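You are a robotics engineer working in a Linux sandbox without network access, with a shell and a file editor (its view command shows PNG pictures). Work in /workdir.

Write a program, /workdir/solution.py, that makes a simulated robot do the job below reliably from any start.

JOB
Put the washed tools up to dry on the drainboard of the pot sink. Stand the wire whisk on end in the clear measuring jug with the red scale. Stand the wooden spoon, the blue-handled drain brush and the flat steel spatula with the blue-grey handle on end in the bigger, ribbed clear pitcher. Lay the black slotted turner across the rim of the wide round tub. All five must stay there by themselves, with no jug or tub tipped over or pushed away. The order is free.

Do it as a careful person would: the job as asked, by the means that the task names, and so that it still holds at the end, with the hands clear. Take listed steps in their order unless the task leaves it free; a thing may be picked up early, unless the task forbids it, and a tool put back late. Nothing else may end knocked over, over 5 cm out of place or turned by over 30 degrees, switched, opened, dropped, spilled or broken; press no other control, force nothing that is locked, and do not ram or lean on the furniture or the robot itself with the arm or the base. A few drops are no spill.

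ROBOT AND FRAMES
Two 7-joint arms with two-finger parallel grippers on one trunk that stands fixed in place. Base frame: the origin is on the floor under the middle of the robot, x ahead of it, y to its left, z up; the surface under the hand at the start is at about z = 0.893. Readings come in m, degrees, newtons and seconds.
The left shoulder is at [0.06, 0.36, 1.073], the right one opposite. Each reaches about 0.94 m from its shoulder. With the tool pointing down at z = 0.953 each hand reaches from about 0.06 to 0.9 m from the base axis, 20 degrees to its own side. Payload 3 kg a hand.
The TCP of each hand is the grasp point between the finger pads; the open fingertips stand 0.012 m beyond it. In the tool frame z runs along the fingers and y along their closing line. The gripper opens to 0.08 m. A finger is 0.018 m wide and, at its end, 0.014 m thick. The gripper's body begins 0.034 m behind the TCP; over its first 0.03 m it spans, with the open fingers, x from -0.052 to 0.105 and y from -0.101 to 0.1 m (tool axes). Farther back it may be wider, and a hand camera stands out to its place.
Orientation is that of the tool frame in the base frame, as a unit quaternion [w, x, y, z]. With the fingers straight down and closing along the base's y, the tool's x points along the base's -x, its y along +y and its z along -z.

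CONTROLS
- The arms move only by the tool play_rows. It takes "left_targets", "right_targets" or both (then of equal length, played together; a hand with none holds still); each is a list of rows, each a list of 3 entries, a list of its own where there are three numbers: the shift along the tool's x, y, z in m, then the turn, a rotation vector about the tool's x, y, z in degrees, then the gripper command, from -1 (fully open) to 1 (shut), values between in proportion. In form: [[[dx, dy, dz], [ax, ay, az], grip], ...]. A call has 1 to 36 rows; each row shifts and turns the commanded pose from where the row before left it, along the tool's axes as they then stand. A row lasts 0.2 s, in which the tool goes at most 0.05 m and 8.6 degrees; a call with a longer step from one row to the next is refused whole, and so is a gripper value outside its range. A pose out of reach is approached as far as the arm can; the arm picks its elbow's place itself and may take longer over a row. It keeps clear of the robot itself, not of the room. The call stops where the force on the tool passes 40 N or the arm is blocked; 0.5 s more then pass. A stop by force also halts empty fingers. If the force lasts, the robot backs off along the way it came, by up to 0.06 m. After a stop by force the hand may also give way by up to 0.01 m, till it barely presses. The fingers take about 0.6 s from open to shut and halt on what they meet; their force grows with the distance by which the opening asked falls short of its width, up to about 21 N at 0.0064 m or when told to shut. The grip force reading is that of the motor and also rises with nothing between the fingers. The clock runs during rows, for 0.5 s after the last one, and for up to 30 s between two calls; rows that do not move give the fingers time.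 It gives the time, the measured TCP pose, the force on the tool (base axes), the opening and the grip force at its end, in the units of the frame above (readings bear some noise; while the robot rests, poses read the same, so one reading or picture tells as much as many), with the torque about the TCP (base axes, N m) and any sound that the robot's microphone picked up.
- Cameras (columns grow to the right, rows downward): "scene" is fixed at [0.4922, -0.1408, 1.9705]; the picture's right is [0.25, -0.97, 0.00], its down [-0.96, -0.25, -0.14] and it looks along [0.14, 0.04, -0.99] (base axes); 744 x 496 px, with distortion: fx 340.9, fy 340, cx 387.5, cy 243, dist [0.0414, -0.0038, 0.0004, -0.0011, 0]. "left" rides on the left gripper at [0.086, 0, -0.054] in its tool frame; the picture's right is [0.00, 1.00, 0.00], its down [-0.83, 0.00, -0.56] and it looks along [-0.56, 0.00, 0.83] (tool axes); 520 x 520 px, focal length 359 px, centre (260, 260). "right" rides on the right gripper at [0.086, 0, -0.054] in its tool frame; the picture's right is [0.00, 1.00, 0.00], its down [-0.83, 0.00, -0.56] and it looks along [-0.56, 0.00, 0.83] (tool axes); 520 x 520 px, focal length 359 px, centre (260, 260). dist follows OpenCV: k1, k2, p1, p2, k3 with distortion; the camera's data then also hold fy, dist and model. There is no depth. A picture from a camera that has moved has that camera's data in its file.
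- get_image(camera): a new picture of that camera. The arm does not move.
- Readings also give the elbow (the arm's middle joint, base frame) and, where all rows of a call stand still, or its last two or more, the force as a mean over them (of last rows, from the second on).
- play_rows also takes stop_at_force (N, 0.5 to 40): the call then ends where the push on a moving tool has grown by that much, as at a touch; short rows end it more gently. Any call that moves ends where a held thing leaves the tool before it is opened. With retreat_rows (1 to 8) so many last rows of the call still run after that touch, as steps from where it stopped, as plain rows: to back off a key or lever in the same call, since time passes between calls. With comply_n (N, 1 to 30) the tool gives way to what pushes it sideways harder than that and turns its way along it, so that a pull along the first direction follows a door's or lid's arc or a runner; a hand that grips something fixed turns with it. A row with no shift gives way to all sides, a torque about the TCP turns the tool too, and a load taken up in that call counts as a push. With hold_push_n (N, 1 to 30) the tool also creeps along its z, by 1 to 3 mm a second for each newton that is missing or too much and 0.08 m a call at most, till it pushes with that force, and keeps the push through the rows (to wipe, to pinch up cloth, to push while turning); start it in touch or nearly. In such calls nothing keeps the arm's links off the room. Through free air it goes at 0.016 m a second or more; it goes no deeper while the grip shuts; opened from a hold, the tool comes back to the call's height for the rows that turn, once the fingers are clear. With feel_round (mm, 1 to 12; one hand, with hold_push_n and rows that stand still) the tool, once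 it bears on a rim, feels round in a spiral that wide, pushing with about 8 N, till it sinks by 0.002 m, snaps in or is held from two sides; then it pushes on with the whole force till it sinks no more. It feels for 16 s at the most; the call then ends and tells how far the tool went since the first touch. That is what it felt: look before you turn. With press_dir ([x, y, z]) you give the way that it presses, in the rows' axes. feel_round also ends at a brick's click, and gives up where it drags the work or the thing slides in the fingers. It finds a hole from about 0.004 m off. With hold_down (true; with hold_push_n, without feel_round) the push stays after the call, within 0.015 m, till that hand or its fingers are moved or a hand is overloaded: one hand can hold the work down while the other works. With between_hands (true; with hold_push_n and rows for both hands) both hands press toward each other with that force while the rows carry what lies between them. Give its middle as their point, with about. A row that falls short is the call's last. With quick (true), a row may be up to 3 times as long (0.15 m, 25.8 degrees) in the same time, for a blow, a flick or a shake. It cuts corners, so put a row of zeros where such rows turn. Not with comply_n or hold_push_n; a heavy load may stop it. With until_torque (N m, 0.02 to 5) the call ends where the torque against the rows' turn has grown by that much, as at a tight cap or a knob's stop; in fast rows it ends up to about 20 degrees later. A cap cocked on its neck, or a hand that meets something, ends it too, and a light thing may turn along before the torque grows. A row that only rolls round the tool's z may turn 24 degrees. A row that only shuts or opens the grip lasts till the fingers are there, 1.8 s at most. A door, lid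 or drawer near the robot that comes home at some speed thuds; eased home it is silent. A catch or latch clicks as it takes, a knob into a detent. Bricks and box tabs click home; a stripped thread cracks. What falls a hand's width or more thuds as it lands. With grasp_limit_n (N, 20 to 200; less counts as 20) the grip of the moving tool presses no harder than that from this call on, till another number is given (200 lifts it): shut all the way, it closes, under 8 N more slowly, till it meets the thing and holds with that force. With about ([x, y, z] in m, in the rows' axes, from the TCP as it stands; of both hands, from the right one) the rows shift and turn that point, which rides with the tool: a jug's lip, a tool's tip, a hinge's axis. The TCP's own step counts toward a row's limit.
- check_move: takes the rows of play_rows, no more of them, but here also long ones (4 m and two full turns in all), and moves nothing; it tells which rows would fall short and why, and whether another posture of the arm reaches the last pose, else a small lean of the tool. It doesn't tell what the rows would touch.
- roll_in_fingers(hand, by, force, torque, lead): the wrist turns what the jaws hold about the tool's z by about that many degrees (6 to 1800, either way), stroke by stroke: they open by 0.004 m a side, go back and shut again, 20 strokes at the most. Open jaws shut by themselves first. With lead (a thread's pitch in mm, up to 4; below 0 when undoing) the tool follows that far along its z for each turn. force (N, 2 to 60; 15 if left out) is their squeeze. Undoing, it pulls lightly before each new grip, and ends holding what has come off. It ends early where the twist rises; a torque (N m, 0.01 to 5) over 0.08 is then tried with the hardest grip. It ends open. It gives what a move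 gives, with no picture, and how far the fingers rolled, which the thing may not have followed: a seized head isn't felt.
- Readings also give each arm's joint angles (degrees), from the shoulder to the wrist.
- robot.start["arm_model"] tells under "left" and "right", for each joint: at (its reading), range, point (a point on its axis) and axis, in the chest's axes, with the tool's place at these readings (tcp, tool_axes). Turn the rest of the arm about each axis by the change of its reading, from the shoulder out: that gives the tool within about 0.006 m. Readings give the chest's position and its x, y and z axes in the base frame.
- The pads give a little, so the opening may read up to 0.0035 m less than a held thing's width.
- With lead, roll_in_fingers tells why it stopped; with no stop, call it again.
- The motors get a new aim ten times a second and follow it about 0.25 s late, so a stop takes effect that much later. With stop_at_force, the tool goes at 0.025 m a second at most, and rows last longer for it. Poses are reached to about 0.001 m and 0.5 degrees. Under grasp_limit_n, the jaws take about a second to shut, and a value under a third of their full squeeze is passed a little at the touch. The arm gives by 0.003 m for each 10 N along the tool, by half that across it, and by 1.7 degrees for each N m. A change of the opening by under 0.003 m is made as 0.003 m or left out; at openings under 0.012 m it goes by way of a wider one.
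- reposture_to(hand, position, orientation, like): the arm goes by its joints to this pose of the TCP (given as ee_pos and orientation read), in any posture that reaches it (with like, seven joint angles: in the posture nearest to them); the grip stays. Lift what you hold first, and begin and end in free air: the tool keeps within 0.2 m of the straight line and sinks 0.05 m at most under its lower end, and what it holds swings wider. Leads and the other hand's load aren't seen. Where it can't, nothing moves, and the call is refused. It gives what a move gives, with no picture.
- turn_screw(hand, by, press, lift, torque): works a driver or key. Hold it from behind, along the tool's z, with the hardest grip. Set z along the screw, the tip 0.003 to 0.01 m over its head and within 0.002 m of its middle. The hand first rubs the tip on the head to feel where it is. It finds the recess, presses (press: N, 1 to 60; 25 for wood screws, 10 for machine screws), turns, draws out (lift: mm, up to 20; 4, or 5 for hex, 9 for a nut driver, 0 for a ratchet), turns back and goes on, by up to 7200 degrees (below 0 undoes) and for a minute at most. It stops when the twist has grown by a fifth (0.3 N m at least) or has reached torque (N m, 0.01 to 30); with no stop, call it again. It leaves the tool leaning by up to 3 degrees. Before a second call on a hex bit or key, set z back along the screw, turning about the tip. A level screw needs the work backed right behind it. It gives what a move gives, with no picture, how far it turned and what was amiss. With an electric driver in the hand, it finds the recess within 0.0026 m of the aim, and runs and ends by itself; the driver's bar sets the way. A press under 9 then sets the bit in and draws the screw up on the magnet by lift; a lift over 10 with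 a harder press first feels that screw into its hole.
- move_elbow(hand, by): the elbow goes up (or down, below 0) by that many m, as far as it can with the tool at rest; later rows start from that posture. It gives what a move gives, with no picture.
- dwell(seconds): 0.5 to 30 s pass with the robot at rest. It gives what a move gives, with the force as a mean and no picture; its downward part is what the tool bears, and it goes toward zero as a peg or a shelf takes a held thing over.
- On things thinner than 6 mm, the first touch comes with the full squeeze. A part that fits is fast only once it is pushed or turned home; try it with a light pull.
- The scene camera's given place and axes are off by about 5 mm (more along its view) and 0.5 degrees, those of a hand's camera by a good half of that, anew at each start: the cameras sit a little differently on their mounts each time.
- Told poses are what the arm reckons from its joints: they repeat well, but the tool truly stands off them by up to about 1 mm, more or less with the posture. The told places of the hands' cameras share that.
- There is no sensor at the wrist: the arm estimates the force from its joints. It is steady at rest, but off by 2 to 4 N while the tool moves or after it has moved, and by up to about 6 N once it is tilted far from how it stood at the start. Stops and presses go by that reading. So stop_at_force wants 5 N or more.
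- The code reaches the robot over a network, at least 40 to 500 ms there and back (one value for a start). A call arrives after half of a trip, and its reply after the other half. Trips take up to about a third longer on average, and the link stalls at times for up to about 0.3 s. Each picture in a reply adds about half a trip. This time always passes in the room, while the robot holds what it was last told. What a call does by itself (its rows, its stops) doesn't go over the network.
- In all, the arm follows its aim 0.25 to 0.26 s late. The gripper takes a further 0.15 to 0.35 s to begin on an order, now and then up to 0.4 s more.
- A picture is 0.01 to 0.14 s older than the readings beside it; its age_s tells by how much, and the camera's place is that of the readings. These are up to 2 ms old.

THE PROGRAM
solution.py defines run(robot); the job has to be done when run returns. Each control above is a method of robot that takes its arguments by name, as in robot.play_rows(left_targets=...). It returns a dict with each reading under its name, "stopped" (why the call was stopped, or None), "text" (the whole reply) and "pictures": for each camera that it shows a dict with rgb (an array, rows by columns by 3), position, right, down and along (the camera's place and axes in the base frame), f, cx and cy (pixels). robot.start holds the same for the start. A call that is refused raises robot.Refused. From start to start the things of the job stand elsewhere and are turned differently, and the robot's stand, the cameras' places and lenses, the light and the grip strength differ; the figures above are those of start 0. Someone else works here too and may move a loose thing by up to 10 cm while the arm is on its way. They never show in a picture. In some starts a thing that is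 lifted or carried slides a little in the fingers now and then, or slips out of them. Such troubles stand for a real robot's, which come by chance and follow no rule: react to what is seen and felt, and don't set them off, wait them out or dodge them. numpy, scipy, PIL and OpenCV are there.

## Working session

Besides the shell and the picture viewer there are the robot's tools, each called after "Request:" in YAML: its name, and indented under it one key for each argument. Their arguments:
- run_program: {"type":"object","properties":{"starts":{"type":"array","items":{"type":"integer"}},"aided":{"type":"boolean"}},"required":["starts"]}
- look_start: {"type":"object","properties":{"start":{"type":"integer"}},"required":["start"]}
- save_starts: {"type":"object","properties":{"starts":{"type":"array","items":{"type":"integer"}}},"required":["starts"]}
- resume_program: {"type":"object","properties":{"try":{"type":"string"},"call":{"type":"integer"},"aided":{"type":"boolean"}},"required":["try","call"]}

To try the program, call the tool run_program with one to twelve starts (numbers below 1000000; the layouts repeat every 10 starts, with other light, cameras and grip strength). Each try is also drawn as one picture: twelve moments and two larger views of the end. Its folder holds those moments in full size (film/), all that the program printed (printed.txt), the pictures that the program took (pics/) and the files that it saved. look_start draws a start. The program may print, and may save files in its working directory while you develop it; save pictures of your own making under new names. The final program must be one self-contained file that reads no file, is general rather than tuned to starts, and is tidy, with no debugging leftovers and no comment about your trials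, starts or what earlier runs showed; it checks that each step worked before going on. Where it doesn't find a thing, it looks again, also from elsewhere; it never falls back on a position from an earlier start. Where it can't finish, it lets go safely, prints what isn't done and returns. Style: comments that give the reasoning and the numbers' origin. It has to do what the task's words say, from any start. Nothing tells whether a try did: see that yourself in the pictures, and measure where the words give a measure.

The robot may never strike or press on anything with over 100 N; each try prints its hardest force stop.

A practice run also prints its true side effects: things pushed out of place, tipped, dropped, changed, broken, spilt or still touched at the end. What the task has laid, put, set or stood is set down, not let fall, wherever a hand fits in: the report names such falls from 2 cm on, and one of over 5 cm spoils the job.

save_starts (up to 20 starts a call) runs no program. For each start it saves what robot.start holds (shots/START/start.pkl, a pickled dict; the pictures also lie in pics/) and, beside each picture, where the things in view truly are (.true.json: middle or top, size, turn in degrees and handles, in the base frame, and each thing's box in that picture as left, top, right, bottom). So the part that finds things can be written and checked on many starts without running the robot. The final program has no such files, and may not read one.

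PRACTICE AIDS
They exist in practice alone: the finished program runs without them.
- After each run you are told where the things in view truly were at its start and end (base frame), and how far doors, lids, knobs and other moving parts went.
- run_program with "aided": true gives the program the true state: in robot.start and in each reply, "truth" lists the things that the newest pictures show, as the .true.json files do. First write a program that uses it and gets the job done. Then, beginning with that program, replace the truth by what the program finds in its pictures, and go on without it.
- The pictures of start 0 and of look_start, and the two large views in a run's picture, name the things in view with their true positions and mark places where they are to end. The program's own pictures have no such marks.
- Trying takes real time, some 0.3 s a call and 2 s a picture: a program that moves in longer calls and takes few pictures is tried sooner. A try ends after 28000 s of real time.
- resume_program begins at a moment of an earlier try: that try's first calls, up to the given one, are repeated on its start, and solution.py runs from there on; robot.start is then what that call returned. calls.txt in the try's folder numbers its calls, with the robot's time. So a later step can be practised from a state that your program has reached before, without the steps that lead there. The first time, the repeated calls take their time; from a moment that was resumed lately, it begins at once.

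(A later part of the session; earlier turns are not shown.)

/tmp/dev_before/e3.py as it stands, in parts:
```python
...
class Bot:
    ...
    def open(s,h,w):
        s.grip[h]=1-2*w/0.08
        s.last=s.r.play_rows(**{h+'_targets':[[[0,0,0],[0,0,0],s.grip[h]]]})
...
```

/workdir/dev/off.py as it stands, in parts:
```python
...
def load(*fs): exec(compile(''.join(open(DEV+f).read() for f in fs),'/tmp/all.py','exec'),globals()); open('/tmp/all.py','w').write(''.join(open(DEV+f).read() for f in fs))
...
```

Request:
run_program:
  starts: [100,211,322,433,544,655,766,877,988,1099]
  aided: false

```text
start 100: the program ran to its end; ended at 390 s after 211 calls; force stops 0; side effects: none; picture: runs/017_start100/film.png
truly, at the start (base frame, m): whisk middle [0.48, -0.26, 0.92], turned 0.0 degrees; measure sink top [0.7, -0.299, 0.897], turned 93.0 degrees; wooden spoon middle [0.481, 0.166, 0.901], turned -174.0 degrees; pitcher sink top [0.86, -0.261, 0.897], turned -6.0 degrees; drain brush middle [0.52, 0.09, 0.908], turned -90.0 degrees; grey-handled spatula middle [0.567, -0.01, 0.898], turned 0.0 degrees; turner middle [0.52, -0.12, 0.903], turned 0.0 degrees; round tub middle [0.83, 0.1, 0.947], turned -90.0 degrees; measuring jug middle [0.699, -0.273, 0.961], turned 93.0 degrees
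truly, at the end (base frame, m): whisk middle [0.727, -0.318, 1.026], turned 148.0 degrees; measure sink top [0.7, -0.3, 0.897], turned 93.0 degrees; wooden spoon middle [0.881, -0.228, 1.03], turned -165.0 degrees; pitcher sink top [0.859, -0.26, 0.897], turned -7.0 degrees; drain brush middle [0.9, -0.245, 1.055], turned 106.0 degrees; grey-handled spatula middle [0.865, -0.319, 1.071], turned -84.0 degrees; turner middle [0.828, 0.1, 1.008], turned -50.0 degrees; round tub middle [0.83, 0.1, 0.947], turned -90.0 degrees
Taking the turner with the left hand.
Hitch: the tool or its place has shifted
Taking the brush with the right hand.
Taking the spoon with the right hand.
Taking the spatula with the right hand.
Hitch: the tool or its place has shifted
Taking the whisk with the right hand.
All five tools are put up to dry.

start 211: the program ran to its end; ended at 484 s after 230 calls; force stops 0; side effects: none; picture: runs/017_start211/film.png
truly, at the start (base frame, m): whisk middle [0.393, -0.14, 0.92], turned 173.0 degrees; measure sink top [0.65, -0.15, 0.897], turned 0.0 degrees; wooden spoon middle [0.378, 0.279, 0.901], turned 5.0 degrees; pitcher sink top [0.77, -0.01, 0.897], turned -90.0 degrees; drain brush middle [0.42, 0.19, 0.908], turned -90.0 degrees; grey-handled spatula middle [0.467, 0.09, 0.898], turned 0.0 degrees; turner middle [0.42, -0.02, 0.903], turned 0.0 degrees; round tub middle [0.73, 0.2, 0.947], turned -90.0 degrees; measuring jug middle [0.676, -0.15, 0.961], turned 0.0 degrees; pitcher middle [0.77, -0.042, 0.977], turned -90.0 degrees
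truly, at the end (base frame, m): whisk middle [0.679, -0.14, 1.027], turned -161.0 degrees; measure sink top [0.649, -0.15, 0.897], turned 0.0 degrees; wooden spoon middle [0.793, 0.034, 1.041], turned -149.0 degrees; pitcher sink top [0.77, -0.01, 0.897], turned -90.0 degrees; drain brush middle [0.805, 0.013, 1.054], turned 125.0 degrees; grey-handled spatula middle [0.778, 0.04, 1.052], turned 57.0 degrees; turner middle [0.729, 0.202, 1.009], turned 70.0 degrees; round tub middle [0.73, 0.2, 0.947], turned -90.0 degrees; left swing spout middle [0.694, -0.812, 1.261], turned to 0.0 degrees (shut -15.0, open 110.0)
truly, parts that move: left swing spout turns from -15 (shut) to 110 (open) degrees: 0 at the start, 0 to 0 on the way, 0 at the end
Taking the turner with the left hand.
Taking the brush with the right hand.
Taking the spoon with the right hand.
Taking the spoon with the left hand.
Taking the spatula with the left hand.
Taking the whisk with the left hand.
All five tools are put up to dry.

start 322: the program ran to its end; ended at 470 s after 210 calls; force stops 0; side effects: none; picture: runs/017_start322/film.png
truly, at the start (base frame, m): whisk middle [0.519, -0.242, 0.92], turned 3.0 degrees; measure sink top [0.75, -0.25, 0.897], turned 0.0 degrees; wooden spoon middle [0.52, 0.18, 0.901], turned 0.0 degrees; drain brush middle [0.52, 0.09, 0.908], turned -90.0 degrees; grey-handled spatula middle [0.567, -0.01, 0.898], turned 0.0 degrees; turner middle [0.52, -0.12, 0.903], turned 0.0 degrees; round tub middle [0.83, 0.1, 0.947], turned -90.0 degrees; measuring jug middle [0.776, -0.25, 0.961], turned 0.0 degrees; pitcher middle [0.87, -0.142, 0.977], turned -90.0 degrees
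truly, at the end (base frame, m): whisk middle [0.777, -0.269, 1.026], turned 148.0 degrees; measure sink top [0.75, -0.25, 0.897], turned 0.0 degrees; wooden spoon middle [0.888, -0.077, 1.029], turned -124.0 degrees; drain brush middle [0.909, -0.087, 1.056], turned 137.0 degrees; grey-handled spatula middle [0.88, -0.06, 1.053], turned 53.0 degrees; turner middle [0.819, 0.112, 1.007], turned -50.0 degrees; round tub middle [0.83, 0.1, 0.947], turned -90.0 degrees
Taking the turner with the left hand.
Something is not where it was seen; planning anew.
Taking the brush with the right hand.
Taking the spoon with the left hand.
Hitch: the tool or its place has shifted
Taking the spatula with the right hand.
Taking the whisk with the right hand.
All five tools are put up to dry.

start 433: the program ran to its end; ended at 417 s after 197 calls; force stops 0; side effects: none; picture: runs/017_start433/film.png
truly, at the start (base frame, m): whisk middle [0.438, -0.293, 0.92], turned 18.0 degrees; measure sink top [0.7, -0.25, 0.897], turned 0.0 degrees; wooden spoon middle [0.438, 0.157, 0.901], turned -2.0 degrees; drain brush middle [0.47, 0.09, 0.908], turned -90.0 degrees; grey-handled spatula middle [0.517, -0.01, 0.898], turned 0.0 degrees; turner middle [0.521, -0.112, 0.903], turned 175.0 degrees; round tub middle [0.78, 0.1, 0.947], turned -90.0 degrees; measuring jug middle [0.726, -0.25, 0.961], turned 0.0 degrees; pitcher middle [0.82, -0.142, 0.977], turned -90.0 degrees
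truly, at the end (base frame, m): whisk middle [0.697, -0.283, 1.026], turned 76.0 degrees; measure sink top [0.7, -0.25, 0.897], turned 0.0 degrees; wooden spoon middle [0.857, -0.113, 1.029], turned -148.0 degrees; drain brush middle [0.857, -0.087, 1.056], turned 85.0 degrees; grey-handled spatula middle [0.848, -0.152, 1.053], turned -26.0 degrees; turner middle [0.778, 0.102, 1.008], turned 70.0 degrees; round tub middle [0.78, 0.1, 0.947], turned -90.0 degrees
Taking the turner with the left hand.
Taking the brush with the left hand.
Taking the spoon with the right hand.
Taking the spatula with the right hand.
Taking the whisk with the left hand.
All five tools are put up to dry.

start 544: the program ran to its end; ended at 411 s after 214 calls; force stops 0; side effects: none; picture: runs/017_start544/film.png
truly, at the start (base frame, m): whisk middle [0.48, -0.16, 0.92], turned 0.0 degrees; measure sink top [0.75, -0.15, 0.897], turned 0.0 degrees; wooden spoon middle [0.52, 0.28, 0.901], turned 0.0 degrees; pitcher sink top [0.87, -0.01, 0.897], turned -90.0 degrees; drain brush middle [0.517, 0.215, 0.908], turned -88.0 degrees; grey-handled spatula middle [0.567, 0.09, 0.898], turned 0.0 degrees; turner middle [0.544, -0.034, 0.903], turned -178.0 degrees; round tub middle [0.875, 0.2, 0.947], turned 1.0 degrees; measuring jug middle [0.776, -0.15, 0.961], turned 0.0 degrees
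truly, at the end (base frame, m): whisk middle [0.779, -0.16, 1.027], turned 165.0 degrees; measure sink top [0.749, -0.15, 0.897], turned 0.0 degrees; wooden spoon middle [0.899, 0.003, 1.025], turned -142.0 degrees; pitcher sink top [0.87, -0.01, 0.897], turned -90.0 degrees; drain brush middle [0.879, 0.031, 1.056], turned 80.0 degrees; grey-handled spatula middle [0.828, 0.029, 1.075], turned -23.0 degrees; turner middle [0.853, 0.195, 1.008], turned -50.0 degrees; round tub middle [0.875, 0.2, 0.947], turned 1.0 degrees
Taking the turner with the left hand.
Taking the brush with the left hand.
Taking the spoon with the right hand.
Hitch: it is no longer in sight
Taking the spoon with the right hand.
Taking the spatula with the right hand.
Taking the whisk with the right hand.
All five tools are put up to dry.

start 655: the program ran to its end; ended at 465 s after 202 calls; force stops 0; side effects: none; picture: runs/017_start655/film.png
truly, at the start (base frame, m): whisk middle [0.379, -0.159, 0.92], turned 180.0 degrees; measure sink top [0.65, -0.2, 0.897], turned 0.0 degrees; wooden spoon middle [0.42, 0.23, 0.901], turned 0.0 degrees; pitcher sink top [0.77, -0.06, 0.897], turned -90.0 degrees; drain brush middle [0.42, 0.14, 0.908], turned -90.0 degrees; grey-handled spatula middle [0.467, 0.04, 0.898], turned 0.0 degrees; turner middle [0.471, -0.048, 0.903], turned 179.0 degrees; round tub middle [0.73, 0.15, 0.947], turned -90.0 degrees; measuring jug middle [0.676, -0.2, 0.961], turned 0.0 degrees; pitcher middle [0.77, -0.092, 0.977], turned -90.0 degrees
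truly, at the end (base frame, m): whisk middle [0.68, -0.195, 1.027], turned -164.0 degrees; measure sink top [0.649, -0.2, 0.897], turned 0.0 degrees; wooden spoon middle [0.806, -0.068, 1.028], turned -160.0 degrees; pitcher sink top [0.77, -0.06, 0.897], turned -90.0 degrees; drain brush middle [0.81, -0.045, 1.057], turned 111.0 degrees; grey-handled spatula middle [0.805, -0.023, 1.058], turned -9.0 degrees; turner middle [0.729, 0.153, 1.009], turned 139.0 degrees; round tub middle [0.73, 0.15, 0.947], turned -90.0 degrees
Taking the turner with the left hand.
Taking the brush with the left hand.
Taking the spoon with the right hand.
Something is not where it was seen; planning anew.
Taking the spatula with the right hand.
Taking the whisk with the left hand.
All five tools are put up to dry.

start 766: the program ran to its end; ended at 468 s after 264 calls; force stops 0; side effects: none; picture: runs/017_start766/film.png
truly, at the start (base frame, m): whisk middle [0.44, -0.187, 0.92], turned -180.0 degrees; measure sink top [0.7, -0.2, 0.897], turned 0.0 degrees; wooden spoon middle [0.484, 0.226, 0.901], turned -179.0 degrees; pitcher sink top [0.82, -0.06, 0.897], turned -90.0 degrees; drain brush middle [0.47, 0.14, 0.908], turned -90.0 degrees; grey-handled spatula middle [0.517, 0.04, 0.898], turned 0.0 degrees; turner middle [0.47, -0.07, 0.903], turned 0.0 degrees; round tub middle [0.78, 0.15, 0.947], turned -90.0 degrees; measuring jug middle [0.726, -0.2, 0.961], turned 0.0 degrees; pitcher middle [0.82, -0.092, 0.977], turned -90.0 degrees
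truly, at the end (base frame, m): whisk middle [0.728, -0.183, 1.026], turned -149.0 degrees; measure sink top [0.7, -0.2, 0.897], turned -1.0 degrees; wooden spoon middle [0.846, -0.042, 1.024], turned -158.0 degrees; pitcher sink top [0.82, -0.06, 0.897], turned -90.0 degrees; drain brush middle [0.864, -0.061, 1.057], turned 99.0 degrees; grey-handled spatula middle [0.859, -0.021, 1.07], turned -65.0 degrees; turner middle [0.777, 0.148, 1.008], turned 70.0 degrees; round tub middle [0.78, 0.15, 0.947], turned -90.0 degrees
Taking the turner with the left hand.
Hitch: it slipped out of the fingers
Taking the turner with the left hand.
Taking the brush with the left hand.
Taking the spoon with the right hand.
Taking the spatula with the right hand.
Taking the spatula with the left hand.
Taking the whisk with the left hand.
All five tools are put up to dry.

start 877: the program ran to its end; ended at 399 s after 196 calls; force stops 0; side effects: none; picture: runs/017_start877/film.png
truly, at the start (base frame, m): whisk middle [0.43, -0.21, 0.92], turned 0.0 degrees; measure sink top [0.7, -0.2, 0.897], turned 0.0 degrees; wooden spoon middle [0.47, 0.23, 0.901], turned 0.0 degrees; pitcher sink top [0.82, -0.06, 0.897], turned -90.0 degrees; drain brush middle [0.47, 0.14, 0.908], turned -90.0 degrees; grey-handled spatula middle [0.517, 0.04, 0.898], turned 0.0 degrees; turner middle [0.44, -0.063, 0.903], turned -173.0 degrees; round tub middle [0.78, 0.15, 0.947], turned -90.0 degrees; measuring jug middle [0.726, -0.2, 0.961], turned 0.0 degrees; pitcher middle [0.82, -0.092, 0.977], turned -90.0 degrees
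truly, at the end (base frame, m): whisk middle [0.707, -0.231, 1.027], turned 98.0 degrees; measure sink top [0.7, -0.2, 0.897], turned 0.0 degrees; wooden spoon middle [0.851, -0.08, 1.029], turned -176.0 degrees; pitcher sink top [0.82, -0.06, 0.897], turned -90.0 degrees; drain brush middle [0.863, -0.058, 1.057], turned 93.0 degrees; grey-handled spatula middle [0.867, -0.036, 1.059], turned -33.0 degrees; turner middle [0.78, 0.155, 1.009], turned 70.0 degrees; round tub middle [0.78, 0.15, 0.947], turned -90.0 degrees
Taking the turner with the left hand.
Taking the brush with the left hand.
Taking the spoon with the right hand.
Taking the spatula with the right hand.
Taking the whisk with the left hand.
All five tools are put up to dry.

start 988: the program ran to its end; ended at 467 s after 203 calls; force stops 0; side effects: none; picture: runs/017_start988/film.png
truly, at the start (base frame, m): whisk middle [0.373, -0.237, 0.92], turned -4.0 degrees; measure sink top [0.65, -0.2, 0.897], turned 0.0 degrees; wooden spoon middle [0.42, 0.23, 0.901], turned 0.0 degrees; pitcher sink top [0.77, -0.06, 0.897], turned -90.0 degrees; drain brush middle [0.42, 0.14, 0.908], turned -90.0 degrees; grey-handled spatula middle [0.467, 0.04, 0.898], turned 0.0 degrees; turner middle [0.444, -0.067, 0.903], turned -8.0 degrees; round tub middle [0.73, 0.15, 0.947], turned -90.0 degrees; measuring jug middle [0.676, -0.2, 0.961], turned 0.0 degrees; pitcher middle [0.77, -0.092, 0.977], turned -90.0 degrees
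truly, at the end (base frame, m): whisk middle [0.633, -0.228, 1.025], turned 58.0 degrees; measure sink top [0.65, -0.199, 0.897], turned 0.0 degrees; wooden spoon middle [0.808, -0.071, 1.03], turned -154.0 degrees; drain brush middle [0.81, -0.046, 1.056], turned 112.0 degrees; grey-handled spatula middle [0.805, -0.024, 1.056], turned 3.0 degrees; turner middle [0.727, 0.149, 1.008], turned -39.0 degrees; round tub middle [0.73, 0.15, 0.947], turned -90.0 degrees
Taking the turner with the left hand.
Taking the brush with the left hand.
Something is not where it was seen; planning anew.
Taking the spoon with the right hand.
Taking the spatula with the right hand.
Taking the whisk with the left hand.
All five tools are put up to dry.

start 1099: the program ran to its end; ended at 375 s after 190 calls; force stops 0; side effects: none; picture: runs/017_start1099/film.png
truly, at the start (base frame, m): whisk middle [0.38, -0.21, 0.92], turned 0.0 degrees; measure sink top [0.618, -0.181, 0.897], turned -88.0 degrees; wooden spoon middle [0.42, 0.23, 0.901], turned 0.0 degrees; pitcher sink top [0.77, -0.06, 0.897], turned -90.0 degrees; drain brush middle [0.42, 0.14, 0.908], turned -90.0 degrees; grey-handled spatula middle [0.467, 0.04, 0.898], turned 0.0 degrees; turner middle [0.42, -0.07, 0.903], turned 0.0 degrees; round tub middle [0.73, 0.15, 0.947], turned -90.0 degrees; measuring jug middle [0.619, -0.207, 0.961], turned -88.0 degrees; pitcher middle [0.77, -0.092, 0.977], turned -90.0 degrees
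truly, at the end (base frame, m): whisk middle [0.617, -0.214, 1.026], turned 88.0 degrees; measure sink top [0.618, -0.181, 0.897], turned -88.0 degrees; wooden spoon middle [0.808, -0.066, 1.03], turned -150.0 degrees; pitcher sink top [0.77, -0.06, 0.897], turned -90.0 degrees; drain brush middle [0.808, -0.041, 1.055], turned 125.0 degrees; grey-handled spatula middle [0.795, -0.103, 1.049], turned -58.0 degrees; turner middle [0.718, 0.159, 1.008], turned -40.0 degrees; round tub middle [0.73, 0.15, 0.947], turned -90.0 degrees
Taking the turner with the left hand.
Taking the brush with the left hand.
Taking the spoon with the right hand.
Taking the spatula with the right hand.
Taking the whisk with the left hand.
All five tools are put up to dry.
```

```bash
cd /workdir; cat /tmp/ends.py; python3 /tmp/ends.py 'runs/017_*'; ls runs/017_start100 runs/017_start100/film
```

```text
import sys,glob,json,cv2,numpy as np,os
tiles=[]
for d in sorted(glob.glob(sys.argv[1])):
    row=[]
    for cam in ('scene','right'):
        f=sorted(glob.glob(d+f'/pics/*_{cam}.png'))[-1]; im=cv2.imread(f)
        if cam=='right': im=im[100:420,20:340]
        else: im=im[:, 124:620]
        im=cv2.resize(im,(320,320),interpolation=cv2.INTER_AREA); cv2.putText(im,d.split('start')[1],(4,18),0,0.6,(0,255,255),2); row.append(im)
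    tiles.append(np.hstack(row))
while len(tiles)%3: tiles.append(tiles[0]*0)
cv2.imwrite('/tmp/ends.png',np.vstack([np.hstack(tiles[k:k+3]) for k in range(0,len(tiles),3)]))
runs/017_start100:
calls.txt
film
film.png
pics
printed.txt
solution.py

runs/017_start100/film:
00_0s.png
01_43s.png
02_61s.png
03_88s.png
04_125s.png
05_167s.png
06_201s.png
07_256s.png
08_289s.png
09_353s.png
10_364s.png
11_390s.png
```

View /tmp/ends.png

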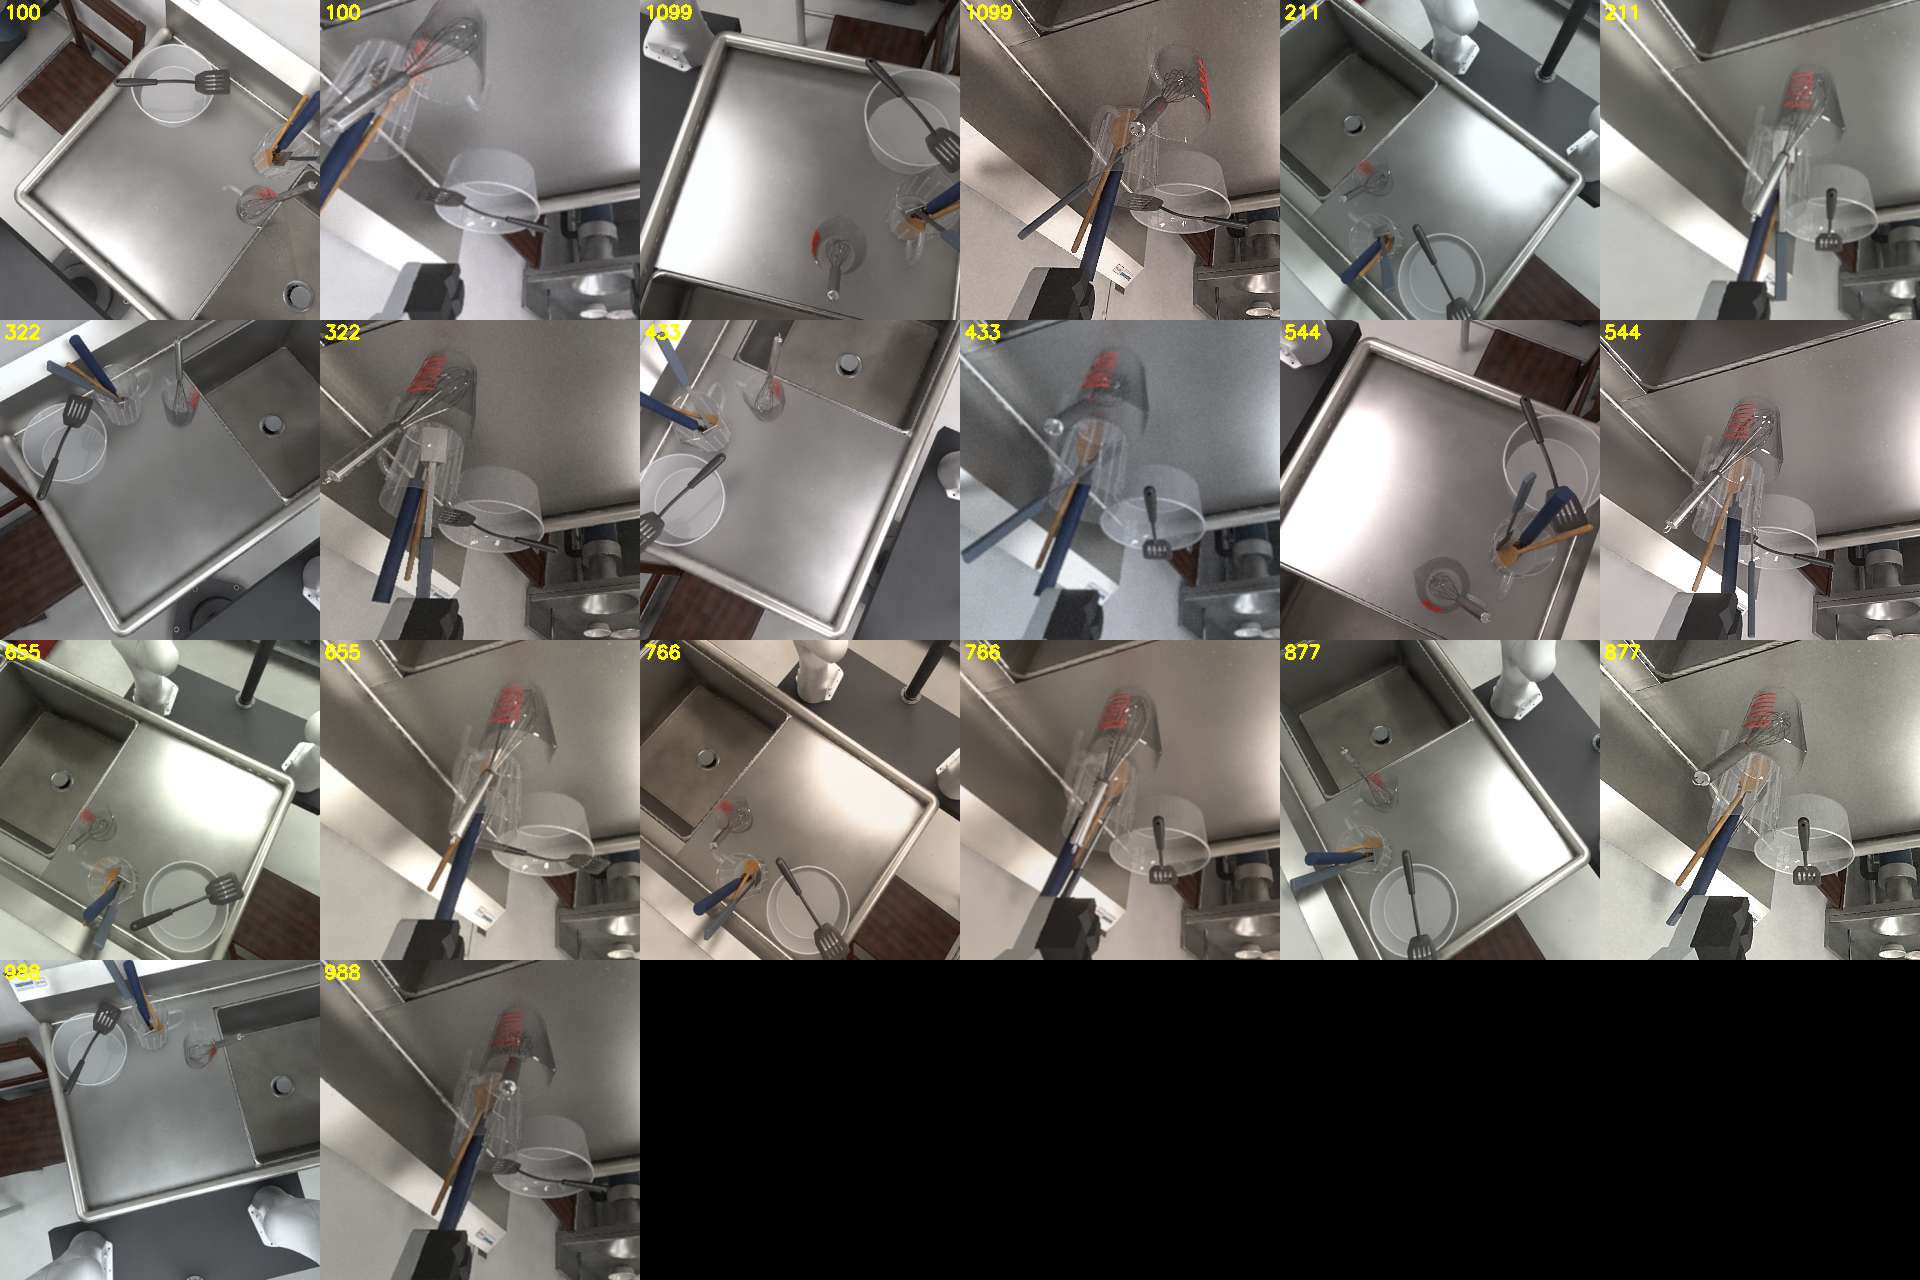

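View /workdir/runs/017_start766/film.png

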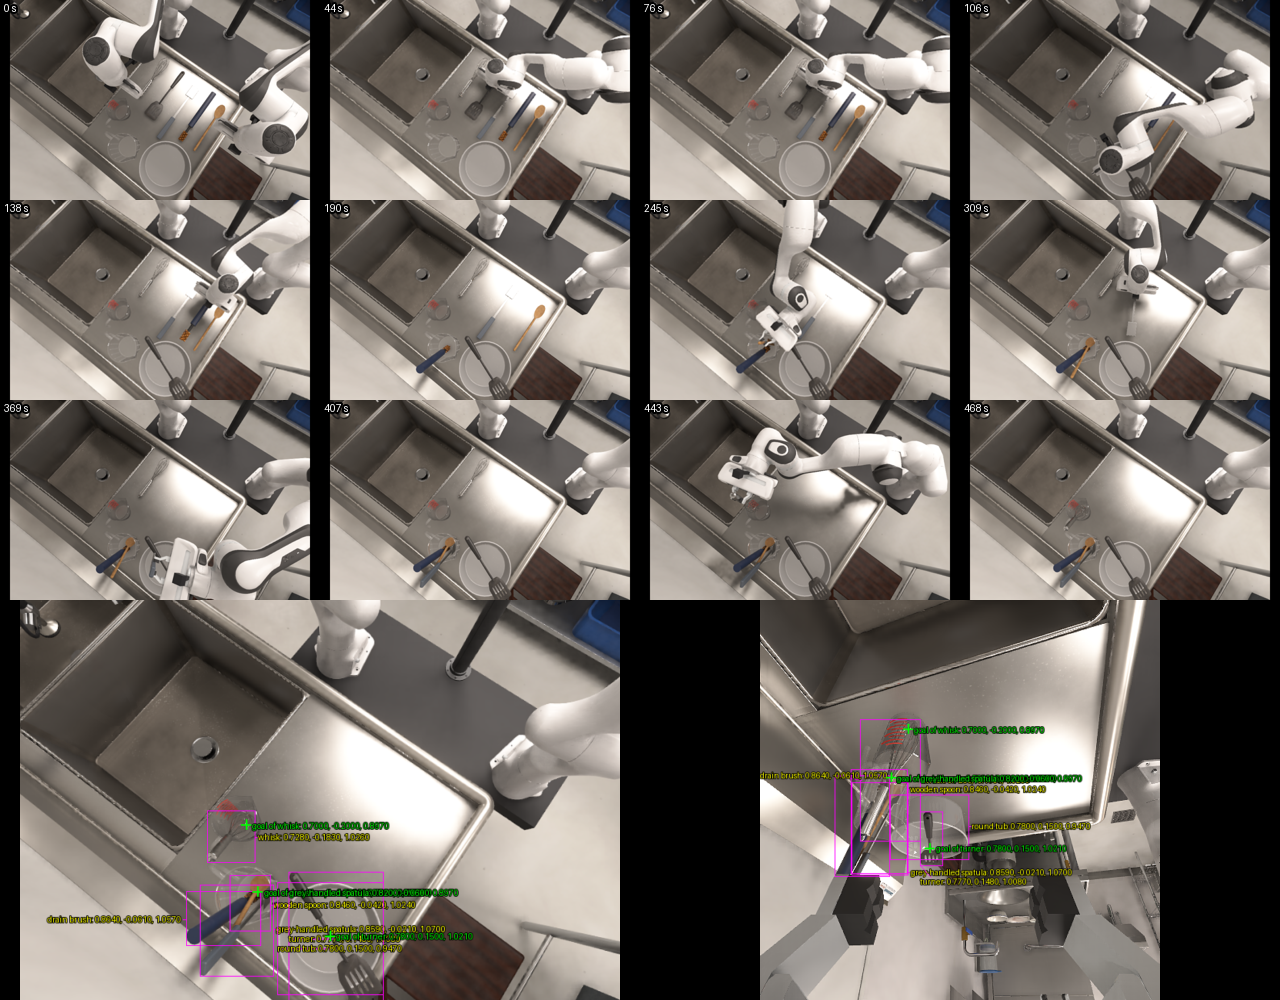

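View /workdir/runs/017_start544/film.png

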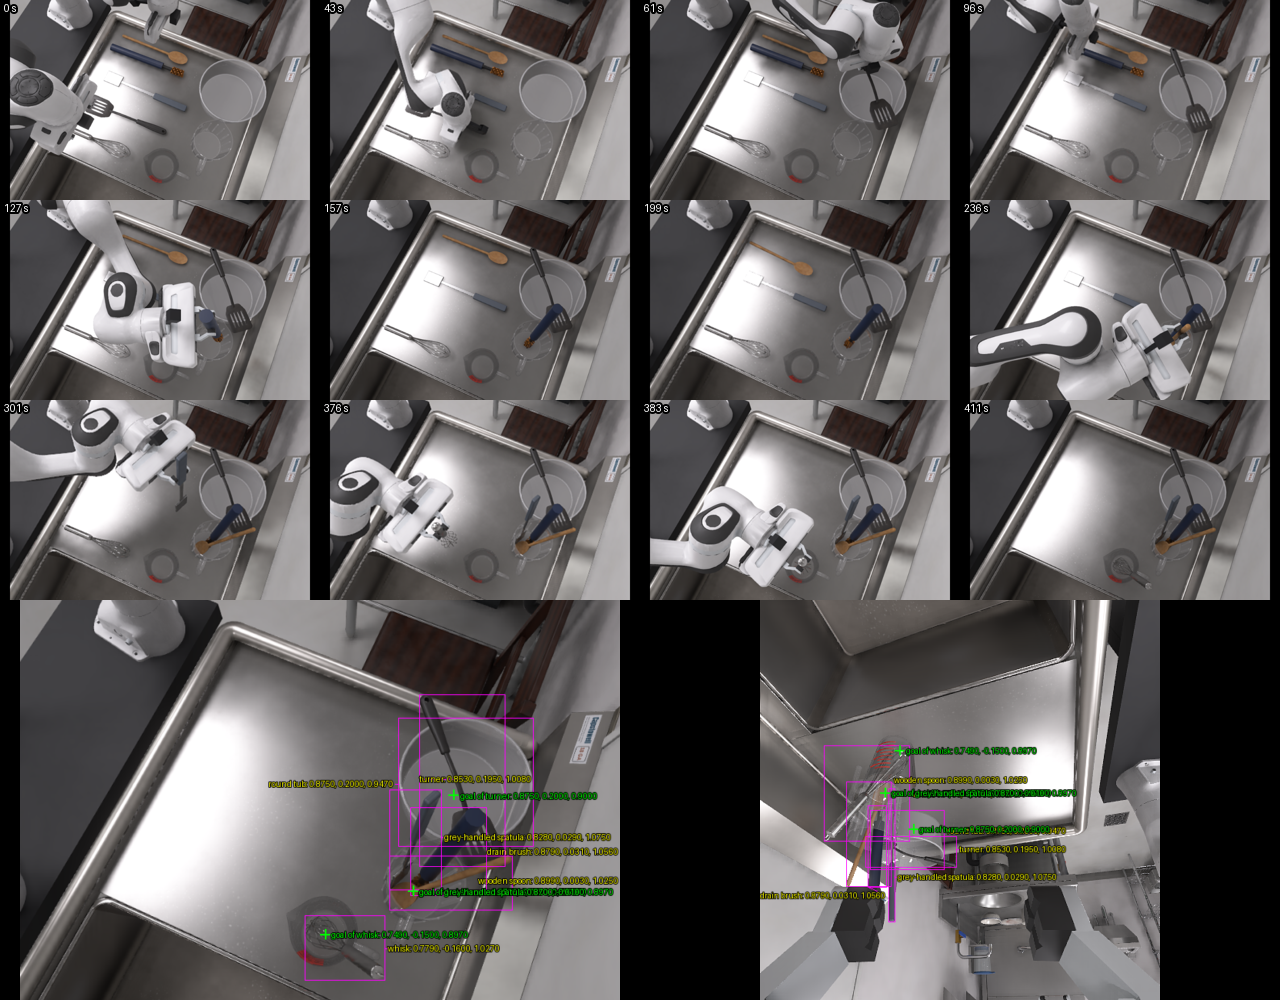

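```bash
cd /workdir; head -50 runs/017_start766/calls.txt | cut -c1-220; ls runs/017_start766/pics | grep png | head -50 | tr '\n' ' '
```

```text
1 3.4 s reposture_to
2 6.4 s reposture_to
3 6.4 s get_image
4 6.5 s get_image
5 6.6 s get_image
6 29.1 s check_move
7 29.6 s check_move
8 29.8 s check_move
9 30.9 s play_rows
10 36.1 s play_rows
11 37.2 s play_rows
12 37.3 s get_image
13 37.4 s get_image
14 37.5 s get_image
15 44.4 s play_rows
16 45.5 s play_rows
17 46.9 s play_rows
18 47.0 s check_move
19 48.0 s play_rows
20 53.1 s play_rows
21 54.0 s reposture_to
22 54.7 s reposture_to
23 54.8 s get_image
24 54.9 s get_image
25 55.0 s get_image
26 61.7 s check_move
27 62.3 s check_move
28 62.5 s check_move
29 63.9 s play_rows
30 68.8 s play_rows
31 70.2 s play_rows
32 70.2 s get_image
33 70.3 s get_image
34 70.4 s get_image
35 76.2 s play_rows
36 77.6 s play_rows
37 80.2 s play_rows
38 86.1 s play_rows
39 87.0 s reposture_to
40 87.1 s get_image
41 87.2 s get_image
42 87.2 s get_image
43 91.7 s check_move
44 92.7 s play_rows
45 93.6 s play_rows
46 93.7 s get_image
47 93.8 s get_image
48 93.8 s get_image
49 99.8 s play_rows
50 102.5 s play_rows
000_left.png 000_right.png 000_scene.png 004_scene.png 005_left.png 006_right.png 015_scene.png 016_left.png 017_right.png 028_scene.png 029_left.png 030_right.png 039_scene.png 040_left.png 041_right.png 049_scene.png 050_left.png 051_right.png 056_scene.png 057_left.png 058_right.png 072_scene.png 073_left.png 074_right.png 084_scene.png 085_left.png 086_right.png 095_scene.png 096_left.png 097_right.png 101_scene.png 102_left.png 103_right.png 116_scene.png 117_left.png 118_right.png 126_scene.png 127_left.png 128_right.png 135_scene.png 136_left.png 137_right.png 141_scene.png 142_left.png 143_right.png 156_scene.png 157_left.png 158_right.png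 181_scene.png 182_left.png 
```

```bash
cd /workdir; python3 - <<'E'
import glob,cv2,json,numpy as np
d='runs/017_start544'
tiles=[]
for cam in ('scene','left','right'):
    for f in sorted(glob.glob(d+f'/pics/*_{cam}.png'))[-2:]:
        j=json.load(open(f[:-4]+'.json')); im=cv2.imread(f)
        c=j.get('camera',j)
        p=np.array(c['position']);R=np.array([c['right'],c['down'],c['along']])
        def pr(x):
            v=R@(np.array(x)-p); return np.array([c['cx']+c['f']*v[0]/v[2], c['cy']+c['f']*v[1]/v[2]]),v[2]
        u,z=pr([0.85,0.01,1.0]); h=int(c['f']*0.17/z)
        M=np.array([[300/h,0,300-u[0]*300/h],[0,300/h,300-u[1]*300/h]])
        t=cv2.warpAffine(im,M,(600,600),flags=cv2.INTER_CUBIC)
        cv2.putText(t,f.split('/')[-1],(4,20),0,0.7,(0,255,255),2); tiles.append(t)
cv2.imwrite('/tmp/c544.png',np.vstack([np.hstack(tiles[0::2]),np.hstack(tiles[1::2])]))
E
```

```text
(no output)
```

View /tmp/c544.png

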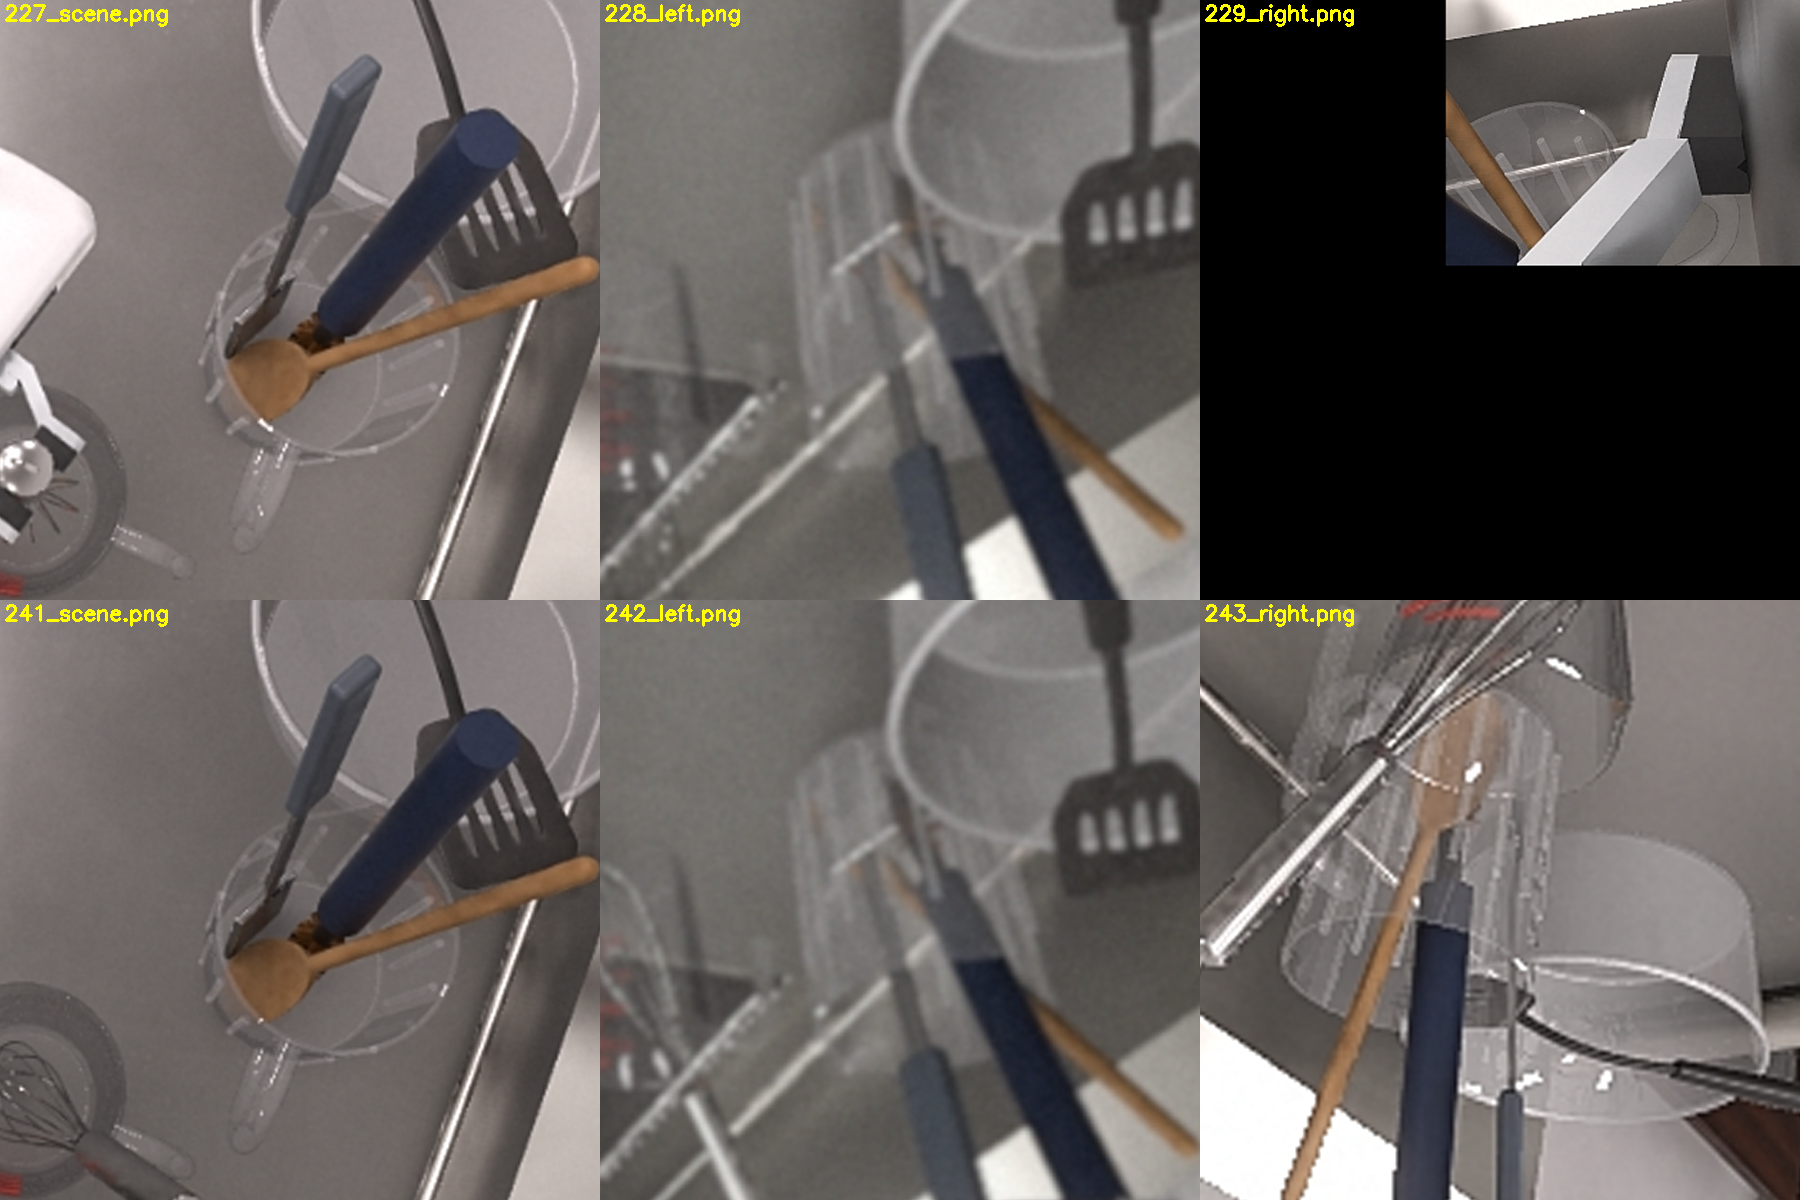

